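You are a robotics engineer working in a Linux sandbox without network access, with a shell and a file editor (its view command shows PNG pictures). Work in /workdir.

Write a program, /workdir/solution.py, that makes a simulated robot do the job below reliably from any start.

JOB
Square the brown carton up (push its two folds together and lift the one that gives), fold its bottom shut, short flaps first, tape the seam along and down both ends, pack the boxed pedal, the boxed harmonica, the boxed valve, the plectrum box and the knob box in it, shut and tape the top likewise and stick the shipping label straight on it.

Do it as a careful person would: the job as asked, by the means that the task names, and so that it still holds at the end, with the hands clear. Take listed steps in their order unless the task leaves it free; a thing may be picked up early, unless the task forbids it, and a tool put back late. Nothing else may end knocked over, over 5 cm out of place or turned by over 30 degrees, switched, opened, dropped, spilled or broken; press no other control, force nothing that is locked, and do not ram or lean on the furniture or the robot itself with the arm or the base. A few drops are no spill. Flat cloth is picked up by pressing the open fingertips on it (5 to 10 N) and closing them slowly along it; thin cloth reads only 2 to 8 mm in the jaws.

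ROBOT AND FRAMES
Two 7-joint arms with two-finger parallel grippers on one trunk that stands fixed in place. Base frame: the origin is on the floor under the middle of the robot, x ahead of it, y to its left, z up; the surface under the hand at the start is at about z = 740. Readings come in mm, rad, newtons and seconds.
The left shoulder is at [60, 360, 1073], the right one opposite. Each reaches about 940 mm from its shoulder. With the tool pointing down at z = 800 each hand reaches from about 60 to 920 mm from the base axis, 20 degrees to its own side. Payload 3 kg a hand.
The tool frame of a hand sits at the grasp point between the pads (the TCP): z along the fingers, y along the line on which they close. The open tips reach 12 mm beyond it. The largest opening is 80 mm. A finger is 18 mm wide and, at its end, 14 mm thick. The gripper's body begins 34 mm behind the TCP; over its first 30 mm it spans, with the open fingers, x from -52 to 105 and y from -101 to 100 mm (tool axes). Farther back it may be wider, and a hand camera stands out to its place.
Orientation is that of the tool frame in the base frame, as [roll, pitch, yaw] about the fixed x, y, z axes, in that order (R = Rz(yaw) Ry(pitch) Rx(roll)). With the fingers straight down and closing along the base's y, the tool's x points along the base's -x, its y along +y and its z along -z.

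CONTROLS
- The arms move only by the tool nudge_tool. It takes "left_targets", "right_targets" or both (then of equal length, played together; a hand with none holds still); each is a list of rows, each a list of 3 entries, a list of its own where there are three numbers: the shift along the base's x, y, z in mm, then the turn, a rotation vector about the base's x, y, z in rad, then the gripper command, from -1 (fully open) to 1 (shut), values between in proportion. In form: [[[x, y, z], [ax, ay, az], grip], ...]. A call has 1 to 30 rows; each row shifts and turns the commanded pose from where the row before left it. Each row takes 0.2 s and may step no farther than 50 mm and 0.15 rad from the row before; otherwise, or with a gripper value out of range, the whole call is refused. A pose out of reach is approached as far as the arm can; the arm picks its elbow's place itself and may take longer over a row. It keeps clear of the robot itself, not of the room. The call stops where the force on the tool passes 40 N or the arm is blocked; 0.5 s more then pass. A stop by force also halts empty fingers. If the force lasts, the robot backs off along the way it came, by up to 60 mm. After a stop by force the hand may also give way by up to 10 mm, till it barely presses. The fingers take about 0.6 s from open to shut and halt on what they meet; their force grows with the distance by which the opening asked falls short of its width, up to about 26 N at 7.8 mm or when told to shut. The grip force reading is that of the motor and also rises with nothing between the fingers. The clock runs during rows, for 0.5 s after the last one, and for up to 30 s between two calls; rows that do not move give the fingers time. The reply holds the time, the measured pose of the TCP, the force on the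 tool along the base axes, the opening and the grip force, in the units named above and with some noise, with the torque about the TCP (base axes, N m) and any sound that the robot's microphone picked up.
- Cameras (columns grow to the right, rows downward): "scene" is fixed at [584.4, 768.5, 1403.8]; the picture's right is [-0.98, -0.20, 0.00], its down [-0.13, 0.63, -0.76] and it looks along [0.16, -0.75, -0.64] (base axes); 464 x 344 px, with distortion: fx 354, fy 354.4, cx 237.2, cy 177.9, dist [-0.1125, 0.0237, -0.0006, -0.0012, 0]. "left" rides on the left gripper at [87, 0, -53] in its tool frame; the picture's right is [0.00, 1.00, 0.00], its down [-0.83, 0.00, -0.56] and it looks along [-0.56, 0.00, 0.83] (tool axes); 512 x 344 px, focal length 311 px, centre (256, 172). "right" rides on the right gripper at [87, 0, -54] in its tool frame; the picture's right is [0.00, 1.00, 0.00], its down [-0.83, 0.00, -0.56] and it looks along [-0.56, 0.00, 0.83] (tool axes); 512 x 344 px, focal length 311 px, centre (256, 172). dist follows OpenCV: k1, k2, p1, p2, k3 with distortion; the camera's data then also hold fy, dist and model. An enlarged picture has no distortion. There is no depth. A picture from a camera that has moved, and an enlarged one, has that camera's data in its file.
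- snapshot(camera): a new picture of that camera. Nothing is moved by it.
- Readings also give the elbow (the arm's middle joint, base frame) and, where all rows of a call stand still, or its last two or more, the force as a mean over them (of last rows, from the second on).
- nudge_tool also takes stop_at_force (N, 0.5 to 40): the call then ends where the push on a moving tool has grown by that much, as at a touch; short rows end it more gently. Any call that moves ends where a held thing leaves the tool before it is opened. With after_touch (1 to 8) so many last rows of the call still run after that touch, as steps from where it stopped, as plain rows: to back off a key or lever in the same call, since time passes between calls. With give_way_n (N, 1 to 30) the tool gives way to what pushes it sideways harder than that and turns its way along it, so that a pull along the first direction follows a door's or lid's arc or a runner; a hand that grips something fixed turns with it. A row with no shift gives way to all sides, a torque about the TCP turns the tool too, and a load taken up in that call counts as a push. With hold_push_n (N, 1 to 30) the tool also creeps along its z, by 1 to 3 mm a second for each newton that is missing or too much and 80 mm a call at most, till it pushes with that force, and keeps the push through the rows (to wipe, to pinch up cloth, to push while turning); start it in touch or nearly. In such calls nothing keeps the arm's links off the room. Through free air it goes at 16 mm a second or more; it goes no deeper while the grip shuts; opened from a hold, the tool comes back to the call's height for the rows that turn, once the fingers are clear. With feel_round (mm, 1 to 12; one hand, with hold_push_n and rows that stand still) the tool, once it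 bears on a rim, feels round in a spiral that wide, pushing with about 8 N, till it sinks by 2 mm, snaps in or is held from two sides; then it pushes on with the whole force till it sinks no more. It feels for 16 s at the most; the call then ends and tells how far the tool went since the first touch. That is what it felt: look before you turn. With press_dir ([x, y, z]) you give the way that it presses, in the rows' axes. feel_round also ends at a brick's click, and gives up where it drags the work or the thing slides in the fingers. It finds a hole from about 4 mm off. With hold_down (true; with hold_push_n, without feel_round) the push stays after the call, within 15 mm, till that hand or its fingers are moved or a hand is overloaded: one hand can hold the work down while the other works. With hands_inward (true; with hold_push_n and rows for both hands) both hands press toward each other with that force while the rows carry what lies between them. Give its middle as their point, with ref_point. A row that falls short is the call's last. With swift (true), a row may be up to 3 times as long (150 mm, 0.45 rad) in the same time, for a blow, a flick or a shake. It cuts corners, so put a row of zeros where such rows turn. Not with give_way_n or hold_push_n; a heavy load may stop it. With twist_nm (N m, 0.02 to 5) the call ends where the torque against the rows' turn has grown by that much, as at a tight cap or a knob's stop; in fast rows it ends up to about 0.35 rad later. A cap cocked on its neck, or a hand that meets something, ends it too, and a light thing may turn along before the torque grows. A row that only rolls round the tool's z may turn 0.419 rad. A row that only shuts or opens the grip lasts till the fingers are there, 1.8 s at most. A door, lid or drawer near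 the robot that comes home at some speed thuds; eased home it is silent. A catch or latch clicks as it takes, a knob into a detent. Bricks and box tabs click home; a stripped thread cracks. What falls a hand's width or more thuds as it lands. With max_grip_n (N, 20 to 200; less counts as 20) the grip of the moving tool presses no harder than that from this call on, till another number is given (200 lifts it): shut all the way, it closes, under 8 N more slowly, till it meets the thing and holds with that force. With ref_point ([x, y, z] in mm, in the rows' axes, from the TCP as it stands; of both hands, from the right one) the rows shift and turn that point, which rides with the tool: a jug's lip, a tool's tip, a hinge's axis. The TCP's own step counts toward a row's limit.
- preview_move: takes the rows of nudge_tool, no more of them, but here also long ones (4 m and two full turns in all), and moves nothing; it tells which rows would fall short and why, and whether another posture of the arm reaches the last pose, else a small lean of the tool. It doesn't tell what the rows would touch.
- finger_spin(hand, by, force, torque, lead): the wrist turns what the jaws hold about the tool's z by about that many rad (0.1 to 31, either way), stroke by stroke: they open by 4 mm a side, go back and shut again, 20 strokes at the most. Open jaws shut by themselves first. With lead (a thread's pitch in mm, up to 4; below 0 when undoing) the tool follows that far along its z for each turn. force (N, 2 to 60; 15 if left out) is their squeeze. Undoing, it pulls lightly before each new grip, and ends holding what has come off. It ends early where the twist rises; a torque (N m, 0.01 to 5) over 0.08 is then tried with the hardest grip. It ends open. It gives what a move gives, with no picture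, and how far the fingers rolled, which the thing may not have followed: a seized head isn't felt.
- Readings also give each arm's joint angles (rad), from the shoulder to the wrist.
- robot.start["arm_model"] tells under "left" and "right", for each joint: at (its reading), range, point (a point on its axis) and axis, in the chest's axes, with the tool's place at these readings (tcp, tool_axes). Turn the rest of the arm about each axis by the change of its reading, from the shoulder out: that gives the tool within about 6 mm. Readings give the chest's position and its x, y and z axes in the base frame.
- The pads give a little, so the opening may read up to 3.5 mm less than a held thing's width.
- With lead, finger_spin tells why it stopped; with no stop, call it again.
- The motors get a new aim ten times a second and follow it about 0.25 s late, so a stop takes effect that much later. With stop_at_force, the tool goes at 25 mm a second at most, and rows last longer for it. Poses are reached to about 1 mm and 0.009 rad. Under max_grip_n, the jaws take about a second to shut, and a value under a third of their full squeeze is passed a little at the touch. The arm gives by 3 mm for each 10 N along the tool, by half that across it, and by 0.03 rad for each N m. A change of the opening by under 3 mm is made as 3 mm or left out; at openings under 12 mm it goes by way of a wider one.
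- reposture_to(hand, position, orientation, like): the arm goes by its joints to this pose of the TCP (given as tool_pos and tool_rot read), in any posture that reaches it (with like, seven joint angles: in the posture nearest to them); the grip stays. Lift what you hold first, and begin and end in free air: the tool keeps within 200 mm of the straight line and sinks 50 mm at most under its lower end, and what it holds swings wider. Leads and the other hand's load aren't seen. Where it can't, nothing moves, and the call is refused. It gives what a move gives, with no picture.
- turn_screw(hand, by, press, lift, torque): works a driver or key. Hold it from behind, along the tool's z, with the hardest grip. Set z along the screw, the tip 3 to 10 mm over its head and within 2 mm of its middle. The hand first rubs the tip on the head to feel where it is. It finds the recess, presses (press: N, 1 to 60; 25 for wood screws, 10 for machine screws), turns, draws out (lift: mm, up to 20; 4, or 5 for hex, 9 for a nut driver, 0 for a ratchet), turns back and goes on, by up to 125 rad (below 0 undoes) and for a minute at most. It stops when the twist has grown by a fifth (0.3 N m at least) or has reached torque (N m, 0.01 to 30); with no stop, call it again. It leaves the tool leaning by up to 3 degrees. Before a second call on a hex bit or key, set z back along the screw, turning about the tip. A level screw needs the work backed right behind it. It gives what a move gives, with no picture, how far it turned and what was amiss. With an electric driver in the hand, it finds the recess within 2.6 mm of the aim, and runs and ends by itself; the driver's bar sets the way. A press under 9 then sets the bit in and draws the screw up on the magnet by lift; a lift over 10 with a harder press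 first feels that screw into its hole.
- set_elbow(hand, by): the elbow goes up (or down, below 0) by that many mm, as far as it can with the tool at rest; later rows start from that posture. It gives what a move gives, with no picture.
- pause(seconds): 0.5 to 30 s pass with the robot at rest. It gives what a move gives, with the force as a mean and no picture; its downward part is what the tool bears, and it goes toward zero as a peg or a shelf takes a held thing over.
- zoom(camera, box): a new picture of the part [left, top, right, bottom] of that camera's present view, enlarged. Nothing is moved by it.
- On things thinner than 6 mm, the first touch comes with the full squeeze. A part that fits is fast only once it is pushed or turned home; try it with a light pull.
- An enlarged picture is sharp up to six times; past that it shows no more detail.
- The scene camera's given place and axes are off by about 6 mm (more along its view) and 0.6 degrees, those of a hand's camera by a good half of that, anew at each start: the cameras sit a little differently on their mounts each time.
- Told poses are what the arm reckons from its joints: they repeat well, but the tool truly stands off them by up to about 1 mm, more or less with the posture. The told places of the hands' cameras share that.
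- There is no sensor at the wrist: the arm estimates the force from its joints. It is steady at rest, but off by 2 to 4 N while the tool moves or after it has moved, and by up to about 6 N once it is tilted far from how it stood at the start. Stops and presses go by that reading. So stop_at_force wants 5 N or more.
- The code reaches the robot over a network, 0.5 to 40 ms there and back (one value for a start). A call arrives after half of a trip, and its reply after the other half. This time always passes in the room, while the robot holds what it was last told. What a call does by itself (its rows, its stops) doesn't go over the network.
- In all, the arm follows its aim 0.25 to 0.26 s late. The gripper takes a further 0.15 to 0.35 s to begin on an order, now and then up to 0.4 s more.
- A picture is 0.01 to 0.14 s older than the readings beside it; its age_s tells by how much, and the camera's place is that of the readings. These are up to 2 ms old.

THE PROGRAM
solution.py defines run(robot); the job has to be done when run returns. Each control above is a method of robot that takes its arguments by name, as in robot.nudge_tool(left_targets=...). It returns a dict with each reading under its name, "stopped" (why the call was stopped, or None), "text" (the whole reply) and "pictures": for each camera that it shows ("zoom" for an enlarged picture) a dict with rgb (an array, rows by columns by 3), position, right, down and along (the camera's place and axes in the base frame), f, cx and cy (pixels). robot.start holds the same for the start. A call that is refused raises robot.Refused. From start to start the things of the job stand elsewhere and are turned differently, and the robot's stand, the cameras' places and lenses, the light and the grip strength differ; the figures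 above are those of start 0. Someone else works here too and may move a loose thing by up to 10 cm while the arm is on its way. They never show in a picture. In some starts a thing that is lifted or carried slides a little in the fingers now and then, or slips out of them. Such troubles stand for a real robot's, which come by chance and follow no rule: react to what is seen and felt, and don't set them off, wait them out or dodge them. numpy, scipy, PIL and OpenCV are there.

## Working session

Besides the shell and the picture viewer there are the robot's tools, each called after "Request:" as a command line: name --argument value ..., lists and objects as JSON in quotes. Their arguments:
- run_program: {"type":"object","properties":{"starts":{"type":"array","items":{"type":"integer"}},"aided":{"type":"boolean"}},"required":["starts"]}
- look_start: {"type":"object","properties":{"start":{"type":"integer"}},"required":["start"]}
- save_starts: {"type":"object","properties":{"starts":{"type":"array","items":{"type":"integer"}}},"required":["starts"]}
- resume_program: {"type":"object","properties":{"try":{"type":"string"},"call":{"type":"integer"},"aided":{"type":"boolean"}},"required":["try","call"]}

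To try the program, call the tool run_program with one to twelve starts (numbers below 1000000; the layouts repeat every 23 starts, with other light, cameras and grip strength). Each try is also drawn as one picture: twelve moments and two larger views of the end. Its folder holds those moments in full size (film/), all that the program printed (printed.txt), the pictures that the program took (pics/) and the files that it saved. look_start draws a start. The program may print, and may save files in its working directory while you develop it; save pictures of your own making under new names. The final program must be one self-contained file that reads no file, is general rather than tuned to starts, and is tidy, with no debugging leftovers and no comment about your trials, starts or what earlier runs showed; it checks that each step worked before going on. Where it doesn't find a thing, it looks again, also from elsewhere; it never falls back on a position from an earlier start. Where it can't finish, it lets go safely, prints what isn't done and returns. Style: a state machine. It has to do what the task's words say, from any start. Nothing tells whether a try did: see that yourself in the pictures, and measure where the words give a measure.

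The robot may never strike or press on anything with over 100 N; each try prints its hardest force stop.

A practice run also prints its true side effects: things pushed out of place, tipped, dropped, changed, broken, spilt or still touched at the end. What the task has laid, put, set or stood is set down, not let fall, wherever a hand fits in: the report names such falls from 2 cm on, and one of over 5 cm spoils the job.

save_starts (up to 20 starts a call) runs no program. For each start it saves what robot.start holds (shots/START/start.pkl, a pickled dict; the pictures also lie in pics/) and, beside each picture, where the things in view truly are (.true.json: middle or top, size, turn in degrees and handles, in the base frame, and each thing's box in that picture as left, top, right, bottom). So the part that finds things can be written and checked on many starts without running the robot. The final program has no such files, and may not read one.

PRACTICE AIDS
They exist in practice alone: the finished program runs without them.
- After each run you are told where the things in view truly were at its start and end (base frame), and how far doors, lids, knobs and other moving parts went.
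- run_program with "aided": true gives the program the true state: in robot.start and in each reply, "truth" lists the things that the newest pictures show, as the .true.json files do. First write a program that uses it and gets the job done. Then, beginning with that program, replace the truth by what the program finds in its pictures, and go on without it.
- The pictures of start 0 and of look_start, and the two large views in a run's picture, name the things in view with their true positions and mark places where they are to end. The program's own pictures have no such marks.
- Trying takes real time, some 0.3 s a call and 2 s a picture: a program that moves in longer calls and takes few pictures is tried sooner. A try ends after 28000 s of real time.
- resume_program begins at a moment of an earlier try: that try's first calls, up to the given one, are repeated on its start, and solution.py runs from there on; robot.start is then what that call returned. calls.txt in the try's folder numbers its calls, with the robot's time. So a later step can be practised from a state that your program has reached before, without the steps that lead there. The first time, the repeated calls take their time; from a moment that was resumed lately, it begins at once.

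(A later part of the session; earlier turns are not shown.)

```bash
cd /workdir && grep -o "'gun_place': array([^)]*)" runs/070_start13/states.txt | head -1; awk '$1>=37 && $1<=66' runs/070_start13/trace.txt | cut -c1-175; grep -o "'gun_place': array([^)]*)" runs/069_start36/states.txt | head -1; grep -A1 tidy_gun runs/069_start36/log.txt | grep see; awk '$1>=87 && $1<=94' runs/070_start2/trace.txt | cut -c1-175;  awk '$1>=121 && $1<=133' runs/070_start2/trace.txt | cut -c1-175
```

```text
'gun_place': array([ 791.3779, -297.8349,   -1.1164])
37 71s grasp_gun:508 nud r[ 714 -334  825] F[-1  0 -2] o80.0 g0 q[ 0.38  0.63 -0.34  1.99 -0.4   0.3   0.48] 
38 72s grasp_gun:509 nud r[ 714 -334  825] F[-1  0 -2] o80.0 g0 q[ 0.38  0.63 -0.34  1.99 -0.4   0.3   0.48] 
40 73s grasp_gun:512 nud r[ 719 -337  816] F[-1  0 -2] o50.1 g0 q[ 0.37  0.66 -0.33  1.96 -0.39  0.29  0.47] 
41 76s grasp_gun:513 nud r[ 734 -350  770] F[-1 -2 -2] o50.1 g0 q[ 0.32  0.8  -0.31  1.87 -0.38  0.25  0.46] 
42 78s grasp_gun:514 nud r[ 734 -348  773] F[ 0  0 -2] o27.9 g0 q[ 0.3   0.79 -0.3   1.87 -0.37  0.24  0.45] stopped in row 3 (right hand): the held thing left the tool; the c
43 80s grasp_gun:515 nud r[ 747 -351  771] F[-2  1 -1] o27.9 g1 q[ 0.28  0.82 -0.28  1.82 -0.36  0.26  0.43] 
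44 82s grasp_gun:516 nud r[ 747 -351  775] F[-2  1  5] o24.2 g40 q[ 0.28  0.81 -0.27  1.82 -0.36  0.26  0.42] 
45 83s tidy_gun:545 nud r[ 723 -324  783] F[ 0 -1 -2] o22.0 g41 q[ 0.37  0.75 -0.32  1.92 -0.38  0.26  0.5 ] 
46 84s release_gun:523 nud r[ 722 -324  794] F[ 1 -1 -6] o21.8 g40 q[ 0.37  0.72 -0.32  1.92 -0.38  0.3   0.48] 
47 86s release_gun:524 nud r[ 724 -323  784] F[ 1  0 -1] o21.8 g40 q[ 0.37  0.75 -0.32  1.92 -0.38  0.24  0.5 ] stopped in row 7 (right hand): the force on the tool changed by
48 88s release_gun:525 nud r[ 723 -324  783] F[ 0 -1 -1] o49.9 g0 q[ 0.38  0.75 -0.33  1.92 -0.39  0.26  0.5 ] 
49 90s release_gun:526 nud r[ 709 -313  886] F[ 1 -2 -2] o49.9 g0 q[ 0.43  0.49 -0.34  2.01 -0.39  0.44  0.46] 
50 94s tidy_gun:532 nud r[ 701 -256 1010] F[1 0 0] o80.0 g0 q[ 0.46  0.38 -0.17  1.78 -0.67  1.09 -0.86] 
51 95s tidy_gun:532 nud r[ 701 -256 1010] F[ 1  0 -1] o80.0 g0 q[ 0.46  0.38 -0.17  1.78 -0.67  1.09 -0.86] 
53 100s grasp_gun:508 nud r[ 705 -316  826] F[-1  1  1] o80.0 g0 q[ 0.39  0.61 -0.32  2.01 -0.44  0.31  0.54] 
54 101s grasp_gun:509 nud r[ 705 -316  826] F[-1  1  1] o80.0 g0 q[ 0.39  0.61 -0.32  2.01 -0.44  0.31  0.54] 
56 102s grasp_gun:512 nud r[ 708 -319  817] F[1 1 0] o49.9 g0 q[ 0.39  0.64 -0.32  1.99 -0.43  0.3   0.54] 
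57 105s grasp_gun:513 nud r[ 723 -332  770] F[-1  2  0] o49.9 g0 q[ 0.35  0.78 -0.31  1.9  -0.42  0.25  0.53] 
58 107s grasp_gun:514 nud r[ 723 -332  770] F[-1  1  0] o29.0 g4 q[ 0.34  0.78 -0.31  1.9  -0.42  0.24  0.53] 
59 109s grasp_gun:515 nud r[ 736 -333  770] F[-1  0  0] o28.2 g1 q[ 0.32  0.8  -0.29  1.85 -0.4   0.27  0.51] 
60 111s grasp_gun:516 nud r[ 737 -331  774] F[-2  0  6] o24.3 g40 q[ 0.31  0.79 -0.28  1.85 -0.4   0.27  0.5 ] 
61 112s tidy_gun:545 nud r[ 722 -323  782] F[-1  0 -2] o22.0 g40 q[ 0.35  0.74 -0.3   1.92 -0.42  0.26  0.52] 
62 113s release_gun:523 nud r[ 722 -323  793] F[ 0 -1 -6] o21.8 g40 q[ 0.35  0.72 -0.3   1.92 -0.42  0.29  0.51] 
63 115s release_gun:524 nud r[ 722 -322  783] F[-2  0 -3] o21.8 g40 q[ 0.36  0.74 -0.32  1.92 -0.42  0.24  0.54] stopped in row 7 (right hand): the force on the tool changed b
64 117s release_gun:525 nud r[ 723 -322  782] F[-1 -1 -1] o49.9 g0 q[ 0.36  0.75 -0.31  1.91 -0.42  0.26  0.53] 
65 120s release_gun:526 nud r[ 710 -313  886] F[-1  1 -2] o49.9 g0 q[ 0.39  0.49 -0.3   2.   -0.41  0.45  0.46] 
66 123s tidy_gun:532 nud r[ 702 -256 1011] F[1 0 1] o80.0 g0 q[ 0.42  0.39 -0.12  1.76 -0.68  1.11 -0.87] 
'gun_place': array([ 834.4983, -301.697 ,   -0.742 ])
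     see gun  814,-326,-0.9  #85 x1
     see gun  822,-317,2.3  #97 x1
     see gun  844,-313,0.5  #113 x1
     see gun  833,-302,-0.3  #129 x1
     see gun  837,-302,-0.3  #316 x1
     see gun  839,-301,-0.2  #691 x1
88 158s come_to:670 nud r[ 628 -371  835] F[-2  2  0] o75.6 g0 q[-0.06  0.44  0.04  2.15 -0.02  0.56  0.02] 
89 160s drag_gun:733 nud r[ 629 -373  810] F[-2  1  2] o75.6 g0 q[-0.06  0.49  0.03  2.14 -0.03  0.51  0.02] stopped in row 11 (right hand): the force on the tool changed by a
90 162s drag_gun:735 nud r[ 629 -372  808] F[-7  0 22] o75.9 g1 q[-0.05  0.5   0.02  2.13 -0.04  0.51  0.03] 
91 164s drag_gun:736 nud r[ 612 -314  809] F[ 2 -7 22] o76.5 g3 q[ 0.09  0.47 -0.01  2.2  -0.02  0.47  0.3 ] 
92 166s drag_gun:738 nud r[ 608 -310  918] F[0 3 0] o75.6 g0 q[0.07 0.22 0.02 2.22 0.01 0.7  0.27] 
93 168s drag_gun:738 pau l[ 501  420 1080] F[0 0 1] o80.1 g0 q[ 0.17 -0.33 -0.29  2.39 -0.1   1.07 -0.05] r[ 608 -310  918] F[0 3 0] o75.6 g0 q[0.07 0.22 0.02 2.22 0.01 0.7  0
94 170s back_off:139 nud r[ 608 -310  993] F[-1  1  0] o75.6 g0 q[0.07 0.1  0.02 2.16 0.01 0.88 0.27] 
122 226s come_to:670 nud r[ 788 -316  806] F[-2  2  3] o45.6 g0 q[-0.14  0.92  0.26  1.39 -0.28  0.87 -2.66] 
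123 228s lay_gun:745 nud r[ 787 -316  760] F[-1  1  1] o45.6 g0 q[-0.13  1.01  0.25  1.35 -0.3   0.81 -2.65] 
124 230s lay_gun:745 nud r[ 787 -316  760] F[0 2 1] o21.9 g31 q[-0.13  1.01  0.25  1.35 -0.3   0.81 -2.65] 
125 236s lay_gun:756 nud r[ 683 -287 1079] F[-1  1 -5] o21.9 g30 q[-0.22  0.25  0.37  1.74 -0.1   1.17 -2.68] 
126 238s lay_gun:756 nud r[ 672 -284 1100] F[ 1  3 -2] o21.9 g31 q[-0.22  0.2   0.38  1.75 -0.08  1.2  -2.68] 
127 244s lay_gun:759 nud r[ 703 -372 1125] F[-1  1 -4] o21.9 g31 q[-0.05  0.01  0.09  2.25  0.44  0.05 -3.59] 
128 246s lay_gun:759 nud r[ 764 -343 1096] F[ 0  3 -3] o21.9 g31 q[ 0.06  0.22 -0.    2.07  0.24  0.01 -3.38] 
129 252s lay_gun:761 nud r[ 630 -352  963] F[0 2 2] o21.9 g31 q[-0.21  0.14  0.22  2.54  0.   -0.21 -3.21] 
130 259s lay_gun:761 nud r[ 534 -356  782] F[-1  2  1] o21.9 g31 q[-0.04  0.4   0.02  2.57 -0.14 -0.05 -3.08] 
131 260s lay_gun:762 nud r[ 533 -356  766] F[-2  1  6] o21.9 g32 q[-0.04  0.46  0.01  2.56 -0.15 -0.09 -3.08] 
132 264s lay_gun:763 nud r[ 533 -356  767] F[-2  1  2] o45.9 g0 q[-0.02  0.45  0.    2.56 -0.14 -0.08 -3.07] 
133 267s lay_gun:764 nud r[ 533 -356  884] F[0 1 1] o45.9 g0 q[-0.22  0.08  0.23  2.63 -0.01  0.23 -3.18] 
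```

```bash
cd /workdir && wc -l src/* && sed -n 1,140p src/p5_job*
```

```text
   70 src/p1_geometry.py
  117 src/p2_vision.py
  209 src/p3_arms.py
  579 src/p4_things.py
  932 src/p5_job.py
 1907 total
# ---------------------------------------------------------------------------- poses of the hands

def pointing(way, lean, camera):
    """Fingers down, leaning by lean toward way; the camera is on the side given."""
    return frame(way * sind(lean) - Z * cosd(lean), x=camera)


def touching(hand, point, normal, axes):
    """Shut fingertips on a point of a surface that has this normal."""
    for _ in range(3):
        aim = Aim(point - axes @ vec(9 * np.clip(-normal @ axes[:, 0] / 0.15, -1, 1), 0, 12), axes, 0)
        axes = leaned(hand, aim).axes
    return aim


def clamping(point, turn, half, spin):
    """Both hands' fingertips on the walls that stand half to either side of point, spun about that line."""
    way = vec(sind(spin), 0, -cosd(spin))
    return both(lambda hand, side: Aim(point + turn @ Y * side * (half + 13.6),
                                       turn @ frame(way * sind(12) - side * Y * cosd(12), x=-way), 40))


def shifted(stage, shift):
    """A stage with each hand moved by shift(side)."""
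    return {hand: leaned(hand, aim.moved(shift(SIDE[hand]))) for hand, aim in stage.items()}


def raised(stage, height):
    return shifted(stage, lambda side: height * Z)


def gun_grip(gun, roll=0):
    """The right hand on the handle of the gun that lies at this pose."""
    return Aim(placed(GUN_GRIP, gun), rot(Z, gun[2]) @ rot(X, -roll) @ rot(Y, -GUN_SLANT) @ DOWN, 50)


def goods_grip(block, height, bench, flap):
    """The left hand on a block, at about this height over its top, and the width held.

    It leans as the arm's reach demands, the bench on its left and the carton's flap on its right, whose upper
    corners are given. A small block may be taken by either pair of sides, and be drawn away from the bench
    by the closing fingers.
    """
    top, floor, small, options = block.top(), block.corners()[:, 2].min(), block.size[0] < 50, []
    for axis, drawn in itertools.product((0, 1), (0, 6, 12)) if small else [(0, 0)]:
        along, width = unit(block.axes[:, axis] * vec(1, 1, 0)), block.size[1 - axis]
        along *= np.sign(along @ vec(0.4, 1, 0))
        across, opening = np.cross(Z, along), width + 14 + 2 * drawn
        middle = block.centre - drawn * np.sign(across.sum()) * across
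        for pitch, roll in itertools.product(range(0, 46, 3), range(-26, 27)):
            axes = rot(along, roll) @ pointing(along, pitch, along)
            tips = np.abs(axes[2]) @ (9, opening / 2 + 14, 12)      # how far the open fingers reach under the TCP
            aim = Aim(vec(*middle[:2], max(top + height - 6 * sind(abs(roll)), floor + 2 + tips)), axes, opening)
            bite = top - aim.at[2] + np.abs(axes[2]) @ (4, -width / 2, 12)
            outside = aim.at + HAND @ axes.T
            gap = min(((outside - bench) * vec(-1, -1, 1)).max(1).min(), (outside - flap).max(1).min(),
                      outside[:, 2].min() - BOARD_LEVEL)
            if bite > 5 and in_reach("left", aim, 702):
                cost = abs(roll) + abs(pitch - 18) / 2 + 4 * axis + drawn / 2 + 3 * max(0, 10 - gap) + 3 * max(0, 10 - bite)
                options.append((cost, aim, width))
    if not options:
        raise Setback("it lies out of reach")
    return min(options, key=lambda option: option[0])[1:]


def label_grip(tip, forward, pitch):
    """The right hand with its fingertips at tip, pointing forward and down, one finger over the other.

    It is slewed in the plane of its pads, which lifts its camera over the bench on the right.
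    """
    axes = frame(forward * cosd(pitch) - Z * sind(pitch), x=np.cross(forward, Z)) @ rot(Y, 20)
    return Aim(tip - 12 * axes[:, 2], axes)


# ---------------------------------------------------------------------------- the job

class Job:
    """The state machine. Each state is a method that does one step, checks it, and returns the next state."""

    TRIES = 4

    def __init__(self, robot):
        self.arms = Arms(robot)
        self.eyes = Eyes(self.arms)
        self.flat = vec(690, 0, 0)          # poses (x, y, yaw) as last seen
        self.board = self.gun = self.gun_place = self.label = None
        self.edge = self.left_end = None    # of the table
        self.carton = None
        self.roller = ROLLER
        self.fallen = None                  # the gun, when it does not lie as it should
        self.packed = {}                    # blocks in the carton, by item
        self.held = None                    # item in the left hand, and where it was taken from
        self.places = []                    # where the next item is to be looked for
        self.to_do = ["square the carton", "stand the carton on end", "fold the bottom", "tape the bottom",
                      "turn the carton upright", *(f"pack the {item.name}" for item in GOODS),
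                      "fold the top", "tape the top", "stick the label on"]

    def run(self):
        state, tries = self.survey, Counter()
        tidying = self.tidy_gun, self.rescue_gun, self.topple_gun, self.drag_gun, self.lay_gun
        while state:
            key = state, self.to_do[0]
            tries[key] += 1
            if tries[key] > self.TRIES * (3 if state in (self.pick, *tidying[:2]) else 1):
                if state not in tidying or self.next_step() in (self.tidy_gun, self.take_gun):
                    break
                state = self.next_step()
            try:
                state = state()
            except (Setback, self.arms.robot.Refused) as trouble:
                print(f"{state.__name__}: {trouble}")
                state = self.recover(state)
        self.let_go()
        print("Not done: " + ", ".join(self.to_do) if self.to_do else "The carton is packed, taped and labelled.")

    def done(self, step):
        if step in self.to_do:
            self.to_do.remove(step)

    def owe(self, step):
        if step not in self.to_do:
            self.to_do.append(step)

    def next_step(self):
        """The state that begins the first step that is still to do."""
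        states = {"stand": self.stand, "fold": self.spread_long, "tape": self.take_gun, "turn": self.turn_upright,
                  "pack": self.spread_long, "stick": self.take_label, "put": self.tidy_gun}
        return states[self.to_do[0].split()[0]] if self.to_do else None

    @property
    def end(self):
        return "top" if self.carton.stance == "upright" else "bottom"

    def back_off(self):
        for hand in SIDE:
            self.arms.resync(hand)
            aim = self.arms.aim[hand]
            if aim.at[2] < 1000:
                self.arms.move(hand, aim.backed(15), aim.backed(15).moved(60 * Z), step=15, strict=False)
```

```bash
cd /workdir && sed -n 440,800p src/p5_job*
```

```text
                                 "right": np.interp(angle, (-14, 0, 60), (0, 5, 14))},
                                np.interp(angle, (90, 146), (14, 2)))

        first = min(carton.flaps[:2]) - 6
        outside = shifted(hands(first), lambda side: 8 * side * carton.near)
        arms.park("left")
        over = carton.rim + 100 - outside["left"].at[2]
        arms.go(shifted(outside, lambda side: over * Z + 120 * side * carton.left), raised(outside, over))
        arms.go(outside, step=20)
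        arms.go(*map(hands, np.linspace(first, 146, math.ceil((146 - first) / 10) + 1)), step=6)
        for _ in range(3):
            arms.go({hand: arms.aim[hand].moved(aim.at - arms.pose(hand).at) for hand, aim in hands(146).items()},
                    step=3, wait=5)
        arms.pause(18)
        arms.go(raised(hands(130), 30), raised(hands(70), 55), step=15)
        arms.go(shifted(hands(70), lambda side: 100 * Z + 150 * side * carton.left))
        if min(self.see_carton(flaps=(88, 88) + carton.flaps[2:]).flaps[:2]) < 83:
            return self.fold_short
        return self.fold_long

    def fold_long(self):
        arms, carton = self.arms, self.carton

        def hands(angle):
            share = np.clip(angle / 60, 0, 1)
            stage = self.folding(carton.left, angle, np.interp(angle, (20, 88), (55, 40)), dict.fromkeys(SIDE, 17 * share))
            return shifted(stage, lambda side: 22 * side * share * carton.near)

        first = min(carton.flaps[2:]) - 8
        outside = shifted(hands(first), lambda side: 10 * side * carton.left)
        arms.park("left")
        arms.go(raised(outside, 90))
        arms.go(outside, step=20)
        for angles in (np.linspace(first, max(first, 35), 9), np.linspace(max(first, 35), 88, 8)):
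            arms.go(*map(hands, angles), step=7)
            if max(math.dist(arms.pose(hand).at, arms.aim[hand].at) for hand in SIDE) > 11:
                arms.go(raised(hands(angles[0]), 30), step=15)
                raise Setback("the long flaps catch on the short ones")
        arms.pause(12)
        arms.go(shifted(hands(88), lambda side: 100 * Z + 25 * side * carton.left), step=15)
        if min(self.see_carton(flaps=AJAR).flaps[2:]) < 38:
            return self.fold_long
        self.done(f"fold the {self.end}")
        return self.take_gun

    # ------------------------------------------------------------------------ tape

    def holds_gun(self):
        return self.arms.aim["right"].opening == 0 and 17 < self.arms.pose("right").opening < 30

    def gap(self, points):
        """How far these points keep off the table, the bench on the right, the feeder, its label and the carton."""
        blocks = [Block(placed(vec(ahead, 0, TABLE), self.label), rot(Z, self.label[2]), size)
                  for ahead, size in ((26, (120, 118, 150)), (0, (114, 76, 150)))]
        blocks.append(Block(vec(self.edge, self.left_end - 1308, TABLE), np.eye(3), (700, 600, 2 * (BENCH_LEVEL - TABLE))))
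        blocks += [self.carton.bounds()] if self.carton else []
        return min(points[:, 2].min() - TABLE, *(block.gap(points) for block in blocks))

    def can_slide(self, points, pivot, move):
        """Whether these points can be moved by (x, y, yaw about the pivot) without meeting anything."""
        pivot = vec(pivot[0], pivot[1], 0)
        least = min(self.gap(points), 3) - 0.5
        return all(self.gap(placed(points - pivot, pivot + share * move)) > least for share in np.linspace(1, 0.1, 7))

    def grasp_gun(self, grip):
        """Put the fingers round the handle, slide them up against the roll, and shut them."""
        arms, ahead = self.arms, rot(Z, self.gun[2]) @ X
        behind = grip.moved(-9 * ahead)
        arms.move("right", behind.backed(110), replace(behind.backed(60), opening=80), step=30)
        if not self.eyes.gun_lies_at(self.gun):
            raise Setback("the tape gun has been moved")
        self.owe("put the tape gun back")
        arms.move("right", behind.backed(50), wait=3)
        if not arms.move("right", behind, step=5, stop_at_force=8):
            arms.move("right", Aim(opening=28), wait=5, strict=False)
            arms.move("right", Aim(grip.at + 4 * ahead), step=2, strict=False)
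            if 19 < arms.grip("right", 0) < 27:
                return
        arms.grip("right", 50)
        raise Setback("the gun's handle is not between the fingers")

    def release_gun(self, grip):
        arms = self.arms
        arms.move("right", replace(grip, opening=0).moved(25 * Z), step=25)
        arms.move("right", replace(grip, opening=0).moved(-8 * Z), step=3, stop_at_force=8)
        arms.grip("right", 50)
        arms.move("right", grip.backed(40), grip.backed(40).moved(80 * Z), step=15)

    def tidy_gun(self):
        """See that the gun lies at its place, and far enough from the feeder to be taken there."""
        self.arms.park("left")
        try:
            self.gun = self.eyes.gun(self.gun)
        except Setback:
            return self.rescue_gun
        goal, wanted = self.gun_place, "tape the top" in self.to_do
        astray = math.dist(self.gun[:2], goal[:2]) > 7 or abs(wrapped(self.gun[2] - goal[2], 360)) > 8
        if not astray and (self.gap(gun_grip(self.gun).outside()) > 0 or not wanted):
            self.done("put the tape gun back")
            return self.next_step()
        for roll in sorted(range(-24, 25, 4), key=abs) if abs(self.gun[2]) < 60 else ():
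            grip = gun_grip(self.gun, roll)
            load = np.vstack([grip.outside(), placed(GUN_SHAPE + 770 * Z, self.gun)])
            if self.can_take(grip) and self.can_slide(load, self.gun, goal - self.gun):
                self.grasp_gun(grip)
                self.arms.move("right", *(replace(gun_grip(pose, roll), opening=0).moved(12 * Z) for pose in (self.gun, goal)),
                               step=15, turn=4)
                self.gun = goal
                self.release_gun(gun_grip(goal, roll))
                return self.tidy_gun
        return self.rescue_gun

    def gun_held(self, roller, yaw, slope, roll):
        """The right hand such that the roller is at this point; with slope and roll 0 the gun lies on its plate."""
        axes = rot(Z, yaw) @ rot(Y, slope) @ rot(X, roll) @ rot(Y, -GUN_SLANT) @ DOWN
        return Aim(roller - axes @ self.roller, axes, 0)

    def gun_at(self, near, up, slope, left=0):
        """The right hand such that the gun is upright, with its roller at this point from the carton's top."""
        return self.gun_held(self.carton.point(near, left, up + 1.5), self.carton.yaw, slope, 90)

    def gun_swing(self, near, slope):
        """Aims from over the gun's place to where it is upright beside the carton, with the roller kept low."""
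        grip, carton = gun_grip(self.gun), self.carton
        ends = (np.r_[grip.at + grip.axes @ ROLLER + 55 * Z, self.gun[2], 0, 0],
                np.r_[carton.point(near, -205, 820 - carton.rim), carton.yaw, slope, 90])
        return [self.gun_held(values[:3], *values[3:]) for values in np.linspace(*ends, 6)]

    def take_gun(self):
        self.see_carton()
        self.arms.park("left")
        self.gun = self.eyes.gun(self.gun)
        grip = gun_grip(self.gun)
        if self.gap(grip.outside()) <= 0 or abs(self.gun[2]) > 35:
            return self.tidy_gun
        self.grasp_gun(grip)
        self.roller = ROLLER
        return self.tape

    def feel(self, aim_at, values, normal, force):
        """Step the roller through the values until it pushes with this force, or pries the jaws; returns that value."""
        arms = self.arms
        arms.move("right", aim_at(values[0]), step=4)
        arms.settle("right")
        rest, opening = arms.force("right"), arms.pose("right").opening
        for value in values[1:]:
            arms.move("right", aim_at(value), wait=2)
            if (arms.force("right") - rest) @ normal >= force or arms.pose("right").opening > opening + 0.3:
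                return value
        raise Setback("the roller does not meet the carton")

    def tape(self):
        """Hold the long flaps shut with the left hand; roll the tape up the far end, along the seam and down the near end."""
        arms, carton, gun = self.arms, self.carton, self.gun_at
        arms.move("left", Aim(carton.point(60, 0, 125), pointing(-carton.near, 12, carton.near), 78),
                  Aim(carton.point(60, 0, 72)))
        arms.move("left", Aim(carton.point(60, 0, 42)), Aim(carton.point(60, 0, 17), opening=60), Aim(carton.point(60, 0, 9)),
                  step=4)
        arms.hold_down("left", 24)
        if arms.pose("left").at[2] > carton.rim + 18.5:
            raise Setback("the long flaps do not come down level")

        arms.move("right", *self.gun_swing(-130, 55), gun(-145, -74, 80, -130), gun(-145, -74, 80), step=25)
        far = self.feel(lambda near: gun(near, -74, 80), [-135, *np.arange(-126, -100, 2)], -carton.near, 7)
        arms.move("right", gun(far + 2, -74, 80), gun(far + 5, -4, 80), step=6)
        arms.move("right", gun(far - 8, 6, 82), gun(-118, 22, 90), gun(-103, 26, 90), step=4)
        top = self.feel(lambda up: gun(-103, up, 90), [22, *np.arange(19, 0, -1.5)], Z, 7)
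        self.roller = self.roller - (top - 8.8) * vec(cosd(GUN_SLANT), 0, -sind(GUN_SLANT))
        arms.move("right", gun(-50, 8.5, 85), step=5)
        forearm_roll = arms.reply["right_joint angles"][4]
        if forearm_roll < 1:        # with the elbow this low, the wrist would wind up to its stop along the seam
            arms.raise_elbow("right", 110 * (1.2 - forearm_roll))

        arms.lift_off("left")
        arms.move("left", Aim(carton.point(60, 130, 80)), Aim(carton.point(-20, 130, 70), pointing(-carton.left, 38, carton.left), 0),
                  Aim(carton.point(-20, 64, 35)), Aim(carton.point(-20, 62, 19)), step=30)
        arms.hold_down("left", 22, press_dir=[0, 0, -1])
        arms.move("right", gun(30, 7.5, 55), gun(90, 3.5, 27), gun(106, 3.5, 25), step=6)
        corner = [gun(113.5 + 19 * sind(angle), 15 * cosd(angle), 25) for angle in (0, 30, 60, 90)]
        arms.move("right", gun(108, 13, 25), *corner, gun(134, -8, 13), step=4)
        near = self.feel(lambda near: gun(near, -8, 13), [131, *np.arange(128, 108, -1)], carton.near, 6.5)
        arms.move("right", gun(near - 1, -8, 13), gun(near - 2, -74, 13), step=5)

        arms.heard = ""
        arms.move("right", gun(near + 6, -74, 15), gun(near + 10, -74, 40), gun(near + 25, -74, 48), gun(205, -72, 48), step=5, turn=3)
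        for pull in range(220, 290, 15):
            arms.move("right", gun(pull, -72, 48), step=5)
            if "snap" in arms.heard:
                break
        self.carton = replace(carton, flaps=SHUT)
        arms.move("right", gun(150, -72, 75, -135), self.gun_swing(-20, 75)[-1], step=25)
        arms.lift_off("left")
        arms.park("left")
        return self.return_gun

    def return_gun(self):
        arms = self.arms
        grip = gun_grip(self.gun)
        grip = grip.moved(grip.axes @ (ROLLER - self.roller))
        now = arms.aim["right"]
        if now.axes[2, 2] > -0.7:
            roller = now.at + now.axes @ self.roller - self.carton.point(0, 0, 0)
            if roller @ self.carton.left > -125:
                up = max(roller[2], 45 if self.carton.shut else 85)
                arms.move("right", now.moved((up - roller[2]) * Z), self.gun_at(-20, up, 75, -205), step=25)
            arms.move("right", *self.gun_swing(-20, 75)[::-1], step=25)
        arms.settle("right")
        self.release_gun(grip)
        arms.park("right")
        return self.check_tape

    def check_tape(self):
        if min(self.see_carton(flaps=SHUT).flaps[2:]) > 75:
            self.carton = replace(self.carton, flaps=SHUT)
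            seam, *tails = self.eyes.tape_cover(self.carton)
            if seam > 0.9 and min(tails) > 0.65:
                self.done(f"tape the {self.end}")
        return self.tidy_gun

    # ------------------------------------------------------------------------ a gun that has fallen

    def can_take(self, aim, margin=4.5):
        """Whether the right hand can get to an aim along its fingers, and keep this far off everything."""
        return (in_reach("right", aim) and -1.15 < swing_and_twist("right", aim.axes)[3] < 3.6
                and all(self.gap(aim.backed(back).outside()) > margin for back in (0, 50, 100)))

    def come_to(self, aim, back):
        """Bring the right hand from above to stand back mm short of an aim."""
        high = leaned("right", aim.backed(120))
        high = leaned("right", high.moved(max(0, 1050 - high.at[2]) * Z))
        self.arms.move("right", high, aim.backed(120), aim.backed(back), step=30)

    def tail_grip(self):
        """The right hand on the very end of the fallen gun's handle, if it can get there."""
        gun = self.fallen
        way = unit(gun.axes[:, 0] * vec(1, 1, 0))
        for pitch, roll, side in sorted(itertools.product(range(-40, 41, 10), range(-18, 19, 6), (-1, 1)),
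                                        key=lambda lean: abs(lean[0]) + 2 * abs(lean[1])):
            aim = Aim(gun.placed(GUN_TAIL + 17 * X), rot(way, roll) @ pointing(way, pitch, side * way), 46)
            if self.can_take(aim) and replace(gun, size=(160, 130, 54)).gap(aim.outside()) > 5:
                return aim
        return None

    def rescue_gun(self):
        """Find the gun, however it lies, and choose what brings it nearer to lying on its plate at its place."""
        self.owe("put the tape gun back")
        self.see_carton()
        self.arms.park("left")
        self.fallen = self.eyes.fallen_gun(self.gun_place)
        if abs(self.fallen.axes[2, 2]) < 0.7:
            return self.topple_gun
        return self.lay_gun if self.tail_grip() else self.drag_gun

    def topple_gun(self):
        """Push a gun that stands on edge over, onto its plate if there is room on that side."""
        arms, gun = self.arms, self.fallen
        for margin, way in itertools.product((5, -10), np.outer((-1, 1), unit(gun.axes[:, 2] * vec(1, 1, 0)))):
            lying = gun.placed(GUN_SHAPE) * vec(1, 1, 0) + 100 * way + 770 * Z
            if self.gap(lying) < margin - 5 or lying[:, 0].mean() < self.edge + 30:
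                continue
            for lean, bearing, camera in itertools.product((0, 18, 36), range(0, 360, 45), range(0, 360, 45)):
                axes = pointing(rot(Z, bearing) @ way, lean, rot(Z, camera) @ way)
                aim = Aim(gun.centre + 40 * Z - (36 + np.abs(way @ axes) @ (9, 14, 12)) * way - 12 * axes[:, 2], axes, 0)
                if self.can_take(aim, margin) and self.can_take(aim.moved(85 * way)):
                    self.come_to(aim, 60)
                    arms.move("right", aim, step=5, stop_at_force=8)
                    arms.shift("right", 85 * way, step=3, stop_at_force=12)
                    arms.move("right", arms.aim["right"].backed(120))
                    return self.rescue_gun
        raise Setback("there is no room to lay the gun over")

    def drag_gun(self):
        """Press two fingertips on the gun's roll, and slide it so that its tail comes to lie in the open."""
        def cost(move):
            middle, tail = gun.centre + move * vec(1, 1, 0), gun.centre + placed(gun.axes @ GUN_TAIL, move)
            return (abs(tail[1] - home[1]) + max(0, tail[0] - 800) + 3 * max(0, self.edge + 90 - middle[0])
                    + 0.4 * math.dist(middle[:2], home[:2]) + 0.3 * abs(move[2]))

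        arms, gun, home = self.arms, self.fallen, self.gun_place
        away = gun.centre - shoulder("right")
        ways = [rot(Z, turn) @ unit(away * vec(1, 1, 0)) for turn in sorted(range(-90, 91, 15), key=abs)]
        tries = (pointing(way, lean, side * way) for lean in (0, 10, 20, 33, 45) for way in ways
                 for side in ((-1, 1) if lean < 25 else (1,)))
        aim = next(filter(self.can_take, (Aim(gun.centre + 27 * Z - 12 * axes[:, 2], axes, 76) for axes in tries)), None)
        if not aim:
            raise Setback("the gun lies out of reach")
        load = np.vstack([aim.outside(), gun.placed(GUN_SHAPE)])
        moves = vec(*itertools.product(range(-140, 141, 20), range(-140, 141, 20), range(-30, 31, 10)))
        for move in sorted(moves, key=cost):
            end = Aim(aim.at + move * vec(1, 1, 0), rot(Z, move[2]) @ aim.axes, 76)
            if self.can_take(end) and self.can_slide(load, gun.centre, move):
                break
        self.come_to(aim.moved(25 * Z), 0)
        if not arms.move("right", aim.moved(-15 * Z), step=3, stop_at_force=6):
            raise Setback("the gun is not under the fingers")
        arms.hold_down("right", 22, press_dir=[0, 0, -1])
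        arms.move("right", replace(end, at=arms.aim["right"].at + end.at - aim.at), step=8, turn=2,
                  hold_push_n=22, press_dir=[0, 0, -1])
        arms.move("right", arms.aim["right"].backed(120), step=15)
        return self.rescue_gun

    def lay_gun(self):
        """Lift the gun by its tail till it hangs from the fingers, and lay it down at its place from its nose on."""
        arms, grip, gun = self.arms, self.tail_grip(), self.fallen
        self.come_to(grip, 45)
        if arms.move("right", grip, step=5, stop_at_force=8) or not 19 < arms.grip("right", 0) < 27:
            arms.grip("right", 46)
            raise Setback("the gun's tail is not between the fingers")
        way, ahead = unit(gun.axes[:, 0] * vec(1, 1, 0)), rot(Z, self.gun_place[2]) @ X
        camera = np.sign(grip.axes[:, 0] @ way) * np.sign(gun.axes[2, 2]) * ahead      # the hub is to face ahead
        tail = placed(GUN_TAIL + vec(17, 0, 767), self.gun_place)

        def laying(angle):
            return Aim(tail + 291 * ahead - 29 * Z + 294 * (cosd(angle) * Z - sind(angle) * ahead),
                       pointing(ahead, np.interp(angle, (30, 70), (48, 12)), camera))

        arms.move("right", *(leaned("right", replace(grip, opening=0).moved(along * way + up * Z))
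                             for along, up in ((0, 30), (10, 120), (55, 230), (120, 340))), step=12, turn=3)
        aloft = vec(tail[0] + 120, tail[1] - 40, 1150)
        arms.move("right", Aim(aloft, pointing(way, 0, grip.axes[:, 0])), Aim(aloft, pointing(ahead, -8, camera)),
                  Aim(aloft, laying(12).axes), laying(12).moved(70 * Z), step=15, turn=5)
        arms.move("right", *map(laying, range(12, 83, 7)), step=8, turn=3)
        arms.touch_down("right", laying(84).moved(-6 * Z), 8)
        arms.grip("right", 46)
        arms.lift_off("right", 120)
        self.gun = self.gun_place
        return self.tidy_gun

    # ------------------------------------------------------------------------ packing

    def holds(self, block):
        """Whether a block lies within the carton's walls."""
        offset = block.centre - self.carton.point(0, 0, 0)
        return abs(offset @ self.carton.near) < 105 and abs(offset @ self.carton.left) < 70 and offset[2] < 0

    def pick(self):
        """Find the next item; take it, unless it is in the carton already."""
        arms = self.arms
        item = next((item for item in GOODS if item not in self.packed), None)
        if not item:
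            return self.spread_long
        carton = self.see_carton()
        block = self.eyes.goods(item, self.places + [vec(*self.board[:2], 770), carton.point(0, 0, -50)])
        if self.holds(block):
            return self.count_in(item, block)
        block = block.resting_on([BOARD_LEVEL if self.off_board(block.centre) < 0 else TABLE])
        grip, width = goods_grip(block, 2 if item is VALVE else -3, vec(self.edge + 222, self.left_end + 10, BENCH_LEVEL),
                                 carton.blocks()[2].corners().max(0))
        self.places = [block.centre]
        arms.move("left", replace(grip, opening=80).backed(120), replace(grip, opening=80).backed(45), step=30)
        if not self.eyes.lies_at(item, block):
            raise Setback(f"the {item.name} has been moved")
        arms.move("left", grip.backed(25), wait=4)
        arms.move("left", grip, step=5, stop_at_force=8)
        if math.dist(arms.pose("left").at, grip.at) > 5 or not -5 < arms.grip("left", 0) - width < 10:
            arms.grip("left", grip.opening)
            raise Setback(f"the {item.name} is not between the fingers")
        self.held = item, block, grip, width
        return self.stow

    def count_in(self, item, block):
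```

```bash
cd /workdir && cat src/p1* src/p3*
```

```text
"""Erect, tape, pack and label a carton with two arms.

Lengths are in mm and angles in degrees, in the robot's base frame, unless a name says otherwise.
"""
import contextlib
import functools
import itertools
import math
from collections import Counter
from dataclasses import dataclass, replace

import cv2
import numpy as np
from scipy.optimize import least_squares
from scipy.spatial.transform import Rotation


class Setback(Exception):
    """A step did not have the effect that it should have had."""


class Dropped(Setback):
    """The thing in the hand has slipped out of it."""


# ---------------------------------------------------------------------------- geometry

X, Y, Z = np.eye(3)
DOWN = np.diag([-1.0, 1.0, -1.0])       # tool pointing down, its camera toward the robot
SIDE = {"left": 1, "right": -1}
TABLE = 740.0


def vec(*values):
    return np.array(values, float)


def unit(v):
    return v / np.linalg.norm(v, axis=-1, keepdims=True)


def sind(angle):
    return math.sin(math.radians(angle))


def cosd(angle):
    return math.cos(math.radians(angle))


def rot(axis, angle):
    return Rotation.from_rotvec(unit(axis) * math.radians(angle)).as_matrix()


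def frame(z, x):
    """The orientation with this z axis whose x axis comes nearest to x."""
    z = unit(z)
    y = unit(np.cross(z, x))
    return np.column_stack([np.cross(y, z), y, z])


def wrapped(angle, period):
    """The angle modulo period, centred on zero."""
    return (angle + period / 2) % period - period / 2


def placed(points, pose):
    """Points given in a thing's own frame, with the thing at pose (x, y, yaw)."""
    return points @ rot(Z, pose[2]).T + vec(pose[0], pose[1], 0)


# ---------------------------------------------------------------------------- arms

# Points on the outside of a gripper's body, its camera and its wrist, in the tool's frame.
HAND = vec(*itertools.product((-20, 20), np.linspace(-101, 101, 17), (-34, -56, -78, -100)),
           *itertools.product((72, 105), (-20, 20), (-52, -86)),
           *itertools.product((-52,), (-17, 17), (-48, -86, -110, -135, -160)))
WRIST = vec(*((45 * cosd(angle), 45 * sind(angle), z) for angle in range(0, 360, 45) for z in range(-290, -120, 40)))


@dataclass(frozen=True)
class Aim:
    """A place, an orientation and an opening for a hand; None leaves it as it is."""
    at: np.ndarray = None
    axes: np.ndarray = None
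    opening: float = None

    def moved(self, shift):
        return replace(self, at=self.at + shift)

    def backed(self, distance):
        return self.moved(-distance * self.axes[:, 2])

    def outside(self):
        """Points on the outside of the hand, with its fingers and its wrist."""
        half = self.opening / 2
        fingers = vec(*itertools.product((-9, 9), (-half - 14, -half, half, half + 14), (12, -11)))
        return self.at + np.vstack([HAND, WRIST, fingers]) @ self.axes.T


def shoulder(hand):
    return vec(60, 360 * SIDE[hand], 1073)


def in_reach(hand, aim, limit=692):
    flange = shoulder(hand) - aim.backed(207).at
    along = flange @ aim.axes[:, 2]
    return math.hypot(along, math.sqrt(flange @ flange - along ** 2) - 88) < limit


def leaned(hand, aim):
    """The aim, with the wrist leaned toward the shoulder as far as is needed to reach it."""
    axis = np.cross(aim.at - shoulder(hand), Z)
    for angle in range(40):
        trial = replace(aim, axes=rot(axis, angle) @ aim.axes)
        if in_reach(hand, trial):
            break
    return trial


def swing_and_twist(hand, axes):
    """How an orientation is swung away from pointing down (a rotation vector) and twisted, in rad."""
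    axis = np.cross(-Z, axes[:, 2])
    swing = unit(axis + 1e-12) * math.atan2(np.linalg.norm(axis), -axes[2, 2])
    rest = Rotation.from_rotvec(-swing).as_matrix() @ axes @ DOWN
    middle = -1.45 * SIDE[hand]
    return np.r_[swing, middle + wrapped(math.atan2(rest[1, 0], rest[0, 0]) - middle, 2 * math.pi)]


def turning(hand, start, end, count):
    """The turns that lead from one orientation to another in count steps, round the way that the wrist can go."""
    direct = Rotation.from_matrix(end @ start.T)
    if direct.magnitude() < (0.5 if max(start[2, 2], end[2, 2]) < -0.4 else 2.3):
        return Rotation.from_rotvec(np.outer(np.linspace(0, 1, count + 1), direct.as_rotvec()))
    path = np.linspace(swing_and_twist(hand, start), swing_and_twist(hand, end), count + 1)
    turns = Rotation.from_rotvec(path[:, :3]) * Rotation.from_rotvec(np.outer(path[:, 3], Z))
    return turns * turns[0].inv()


def both(aim_for):
    """A stage for both hands from a function of the hand and its side."""
    return {hand: aim_for(hand, side) for hand, side in SIDE.items()}


class Arms:
    """Moves the hands through aims and keeps track of what they were last told."""

    def __init__(self, robot):
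        self.robot = robot
        self.reply = robot.start
        self.aim = {hand: self.pose(hand) for hand in SIDE}
        self.heard = ""

    def pose(self, hand):
        axes = Rotation.from_euler("xyz", self.reply[hand + "_tool_rot"]).as_matrix()
        return Aim(vec(*self.reply[hand + "_tool_pos"]), axes, self.reply[hand + "_opening"])

    def force(self, hand):
        return vec(*self.reply[hand + "_force"])

    def resync(self, hand):
        self.aim[hand] = replace(self.pose(hand), opening=self.aim[hand].opening)

    def settle(self, hand):
        """Let a hand come to rest in free air, and take out what its aim has drifted from where it is."""
        self.move(hand, Aim(), wait=2)
        if math.dist(self.pose(hand).at, self.aim[hand].at) > 1.5:
            self.resync(hand)

    def rows(self, stages, step, turn):
        """The rows of nudge_tool that lead through the stages, by hand."""
        rows = {hand: [] for stage in stages for hand in stage}
        for stage in stages:
            legs, count = {}, 1
            for hand in rows:
                start = self.aim[hand]
                asked = {name: value for name, value in vars(stage.get(hand, start)).items() if value is not None}
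                self.aim[hand] = end = replace(start, **asked)
                legs[hand] = start, end
                path = turning(hand, start.axes, end.axes, 12)
                swing = 12.2 * math.degrees((path[1:] * path[:-1].inv()).magnitude().max())
                count = max(count, math.ceil(math.dist(start.at, end.at) / step), math.ceil(swing / turn))
            for hand, (start, end) in legs.items():
                path = turning(hand, start.axes, end.axes, count)
                grip = float(np.clip(1 - end.opening / 40, -1, 1))
                rows[hand] += [[((end.at - start.at) / count).tolist(), spin.tolist(), grip]
                               for spin in (path[1:] * path[:-1].inv()).as_rotvec()]
        return rows

    def go(self, *stages, step=45, turn=8, wait=0, strict=True, **options):
        """Go through the stages ({hand: Aim}), step mm and turn degrees a row, then stand for wait rows.

        Returns whether a touch that was asked for ended the move.
        """
        due = {hand: aim.at for hand, aim in self.aim.items()}
        rows = self.rows(list(stages) + [{}] * wait, step, turn)
        for first in range(0, max(map(len, rows.values())), 30):
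            batch = {hand: own[first:first + 30] for hand, own in rows.items()}
            self.reply = self.robot.nudge_tool(**{hand + "_targets": batch[hand] for hand in rows}, **options)
            self.heard += "".join(line for line in self.reply["text"].splitlines() if "heard" in line)
            stopped = self.reply["stopped"] or ""
            due = {hand: due[hand] + np.sum([row[0] for row in batch[hand]], axis=0) for hand in rows}
            short = [] if stopped or "hold_push_n" in options else self.short_of(due)
            if stopped or short:
                break
        touched = "as was asked" in stopped
        for hand in rows:
            if stopped or short or "hold_push_n" in options:
                self.resync(hand)
        if strict and "left the tool" in stopped:
            raise Dropped(stopped)
        if strict and not touched and (stopped or short):
            raise Setback(stopped or f"the {short[0]} hand did not get to its aim")
        return touched

    def short_of(self, due):
        """The hands that are not at these places, even when given time to get there."""
        def short():
            return [hand for hand, at in due.items()
                    if math.dist(self.pose(hand).at, at) > 8 + 0.8 * np.linalg.norm(self.force(hand))]

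        if short():
            self.pause(1)
        return short()

    def move(self, hand, *aims, **options):
        return self.go(*({hand: aim} for aim in aims), **options)

    def shift(self, hand, by, **options):
        return self.move(hand, self.aim[hand].moved(by), **options)

    def touch_down(self, hand, aim, force=6):
        """Go slowly toward an aim, and ease off if something is met on the way; returns whether it was."""
        touched = self.move(hand, aim, step=3, stop_at_force=force)
        if touched:
            self.shift(hand, 1.5 * Z)
        return touched

    def grip(self, hand, opening):
        """Open or shut the fingers; returns the opening that they came to."""
        self.move(hand, Aim(opening=opening), wait=5)
        return self.pose(hand).opening

    def pause(self, seconds):
        self.reply = self.robot.pause(seconds=seconds)

    def raise_elbow(self, hand, height):
        self.reply = self.robot.set_elbow(hand=hand, by=float(height))

    def hold_down(self, hand, force, **options):
        self.move(hand, Aim(), wait=5, hold_push_n=force, hold_down=True, **options)

    def lift_off(self, hand, height=45):
        self.shift(hand, height * Z, step=10, strict=False)
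        self.resync(hand)

    def park(self, *hands):
        """Raise the hands, bring them to their own sides, and give the arms their usual posture."""
        def raised(hand, aim):
            return leaned(hand, aim.moved(max(0, 1000 - aim.at[2]) * Z))

        rest = both(lambda hand, side: Aim(vec(500, 420 * side, 1080), DOWN, 80))
        away = [hand for hand in hands or SIDE if math.dist(self.aim[hand].at, rest[hand].at) > 10]
        if away:
            self.go({hand: raised(hand, self.aim[hand]) for hand in away}, {hand: rest[hand] for hand in away},
                    strict=False)
        usual = vec(0, -0.33, 0, 2.4, 0, 1.07, 0)
        for hand in away:
            if np.abs(self.reply[hand + "_joint angles"] - usual).max() > 0.45:
                self.reposture(hand, rest[hand], usual)
            elif math.dist(self.pose(hand).at, rest[hand].at) > 2:
                self.settle(hand)

    def reposture(self, hand, aim, joints):
        """Go to an aim through free air, in the posture nearest to these joint angles."""
        self.reply = self.robot.reposture_to(hand=hand, position=aim.at.tolist(), like=joints.tolist(),
                                             orientation=Rotation.from_matrix(aim.axes).as_euler("xyz").tolist())
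        self.resync(hand)
```

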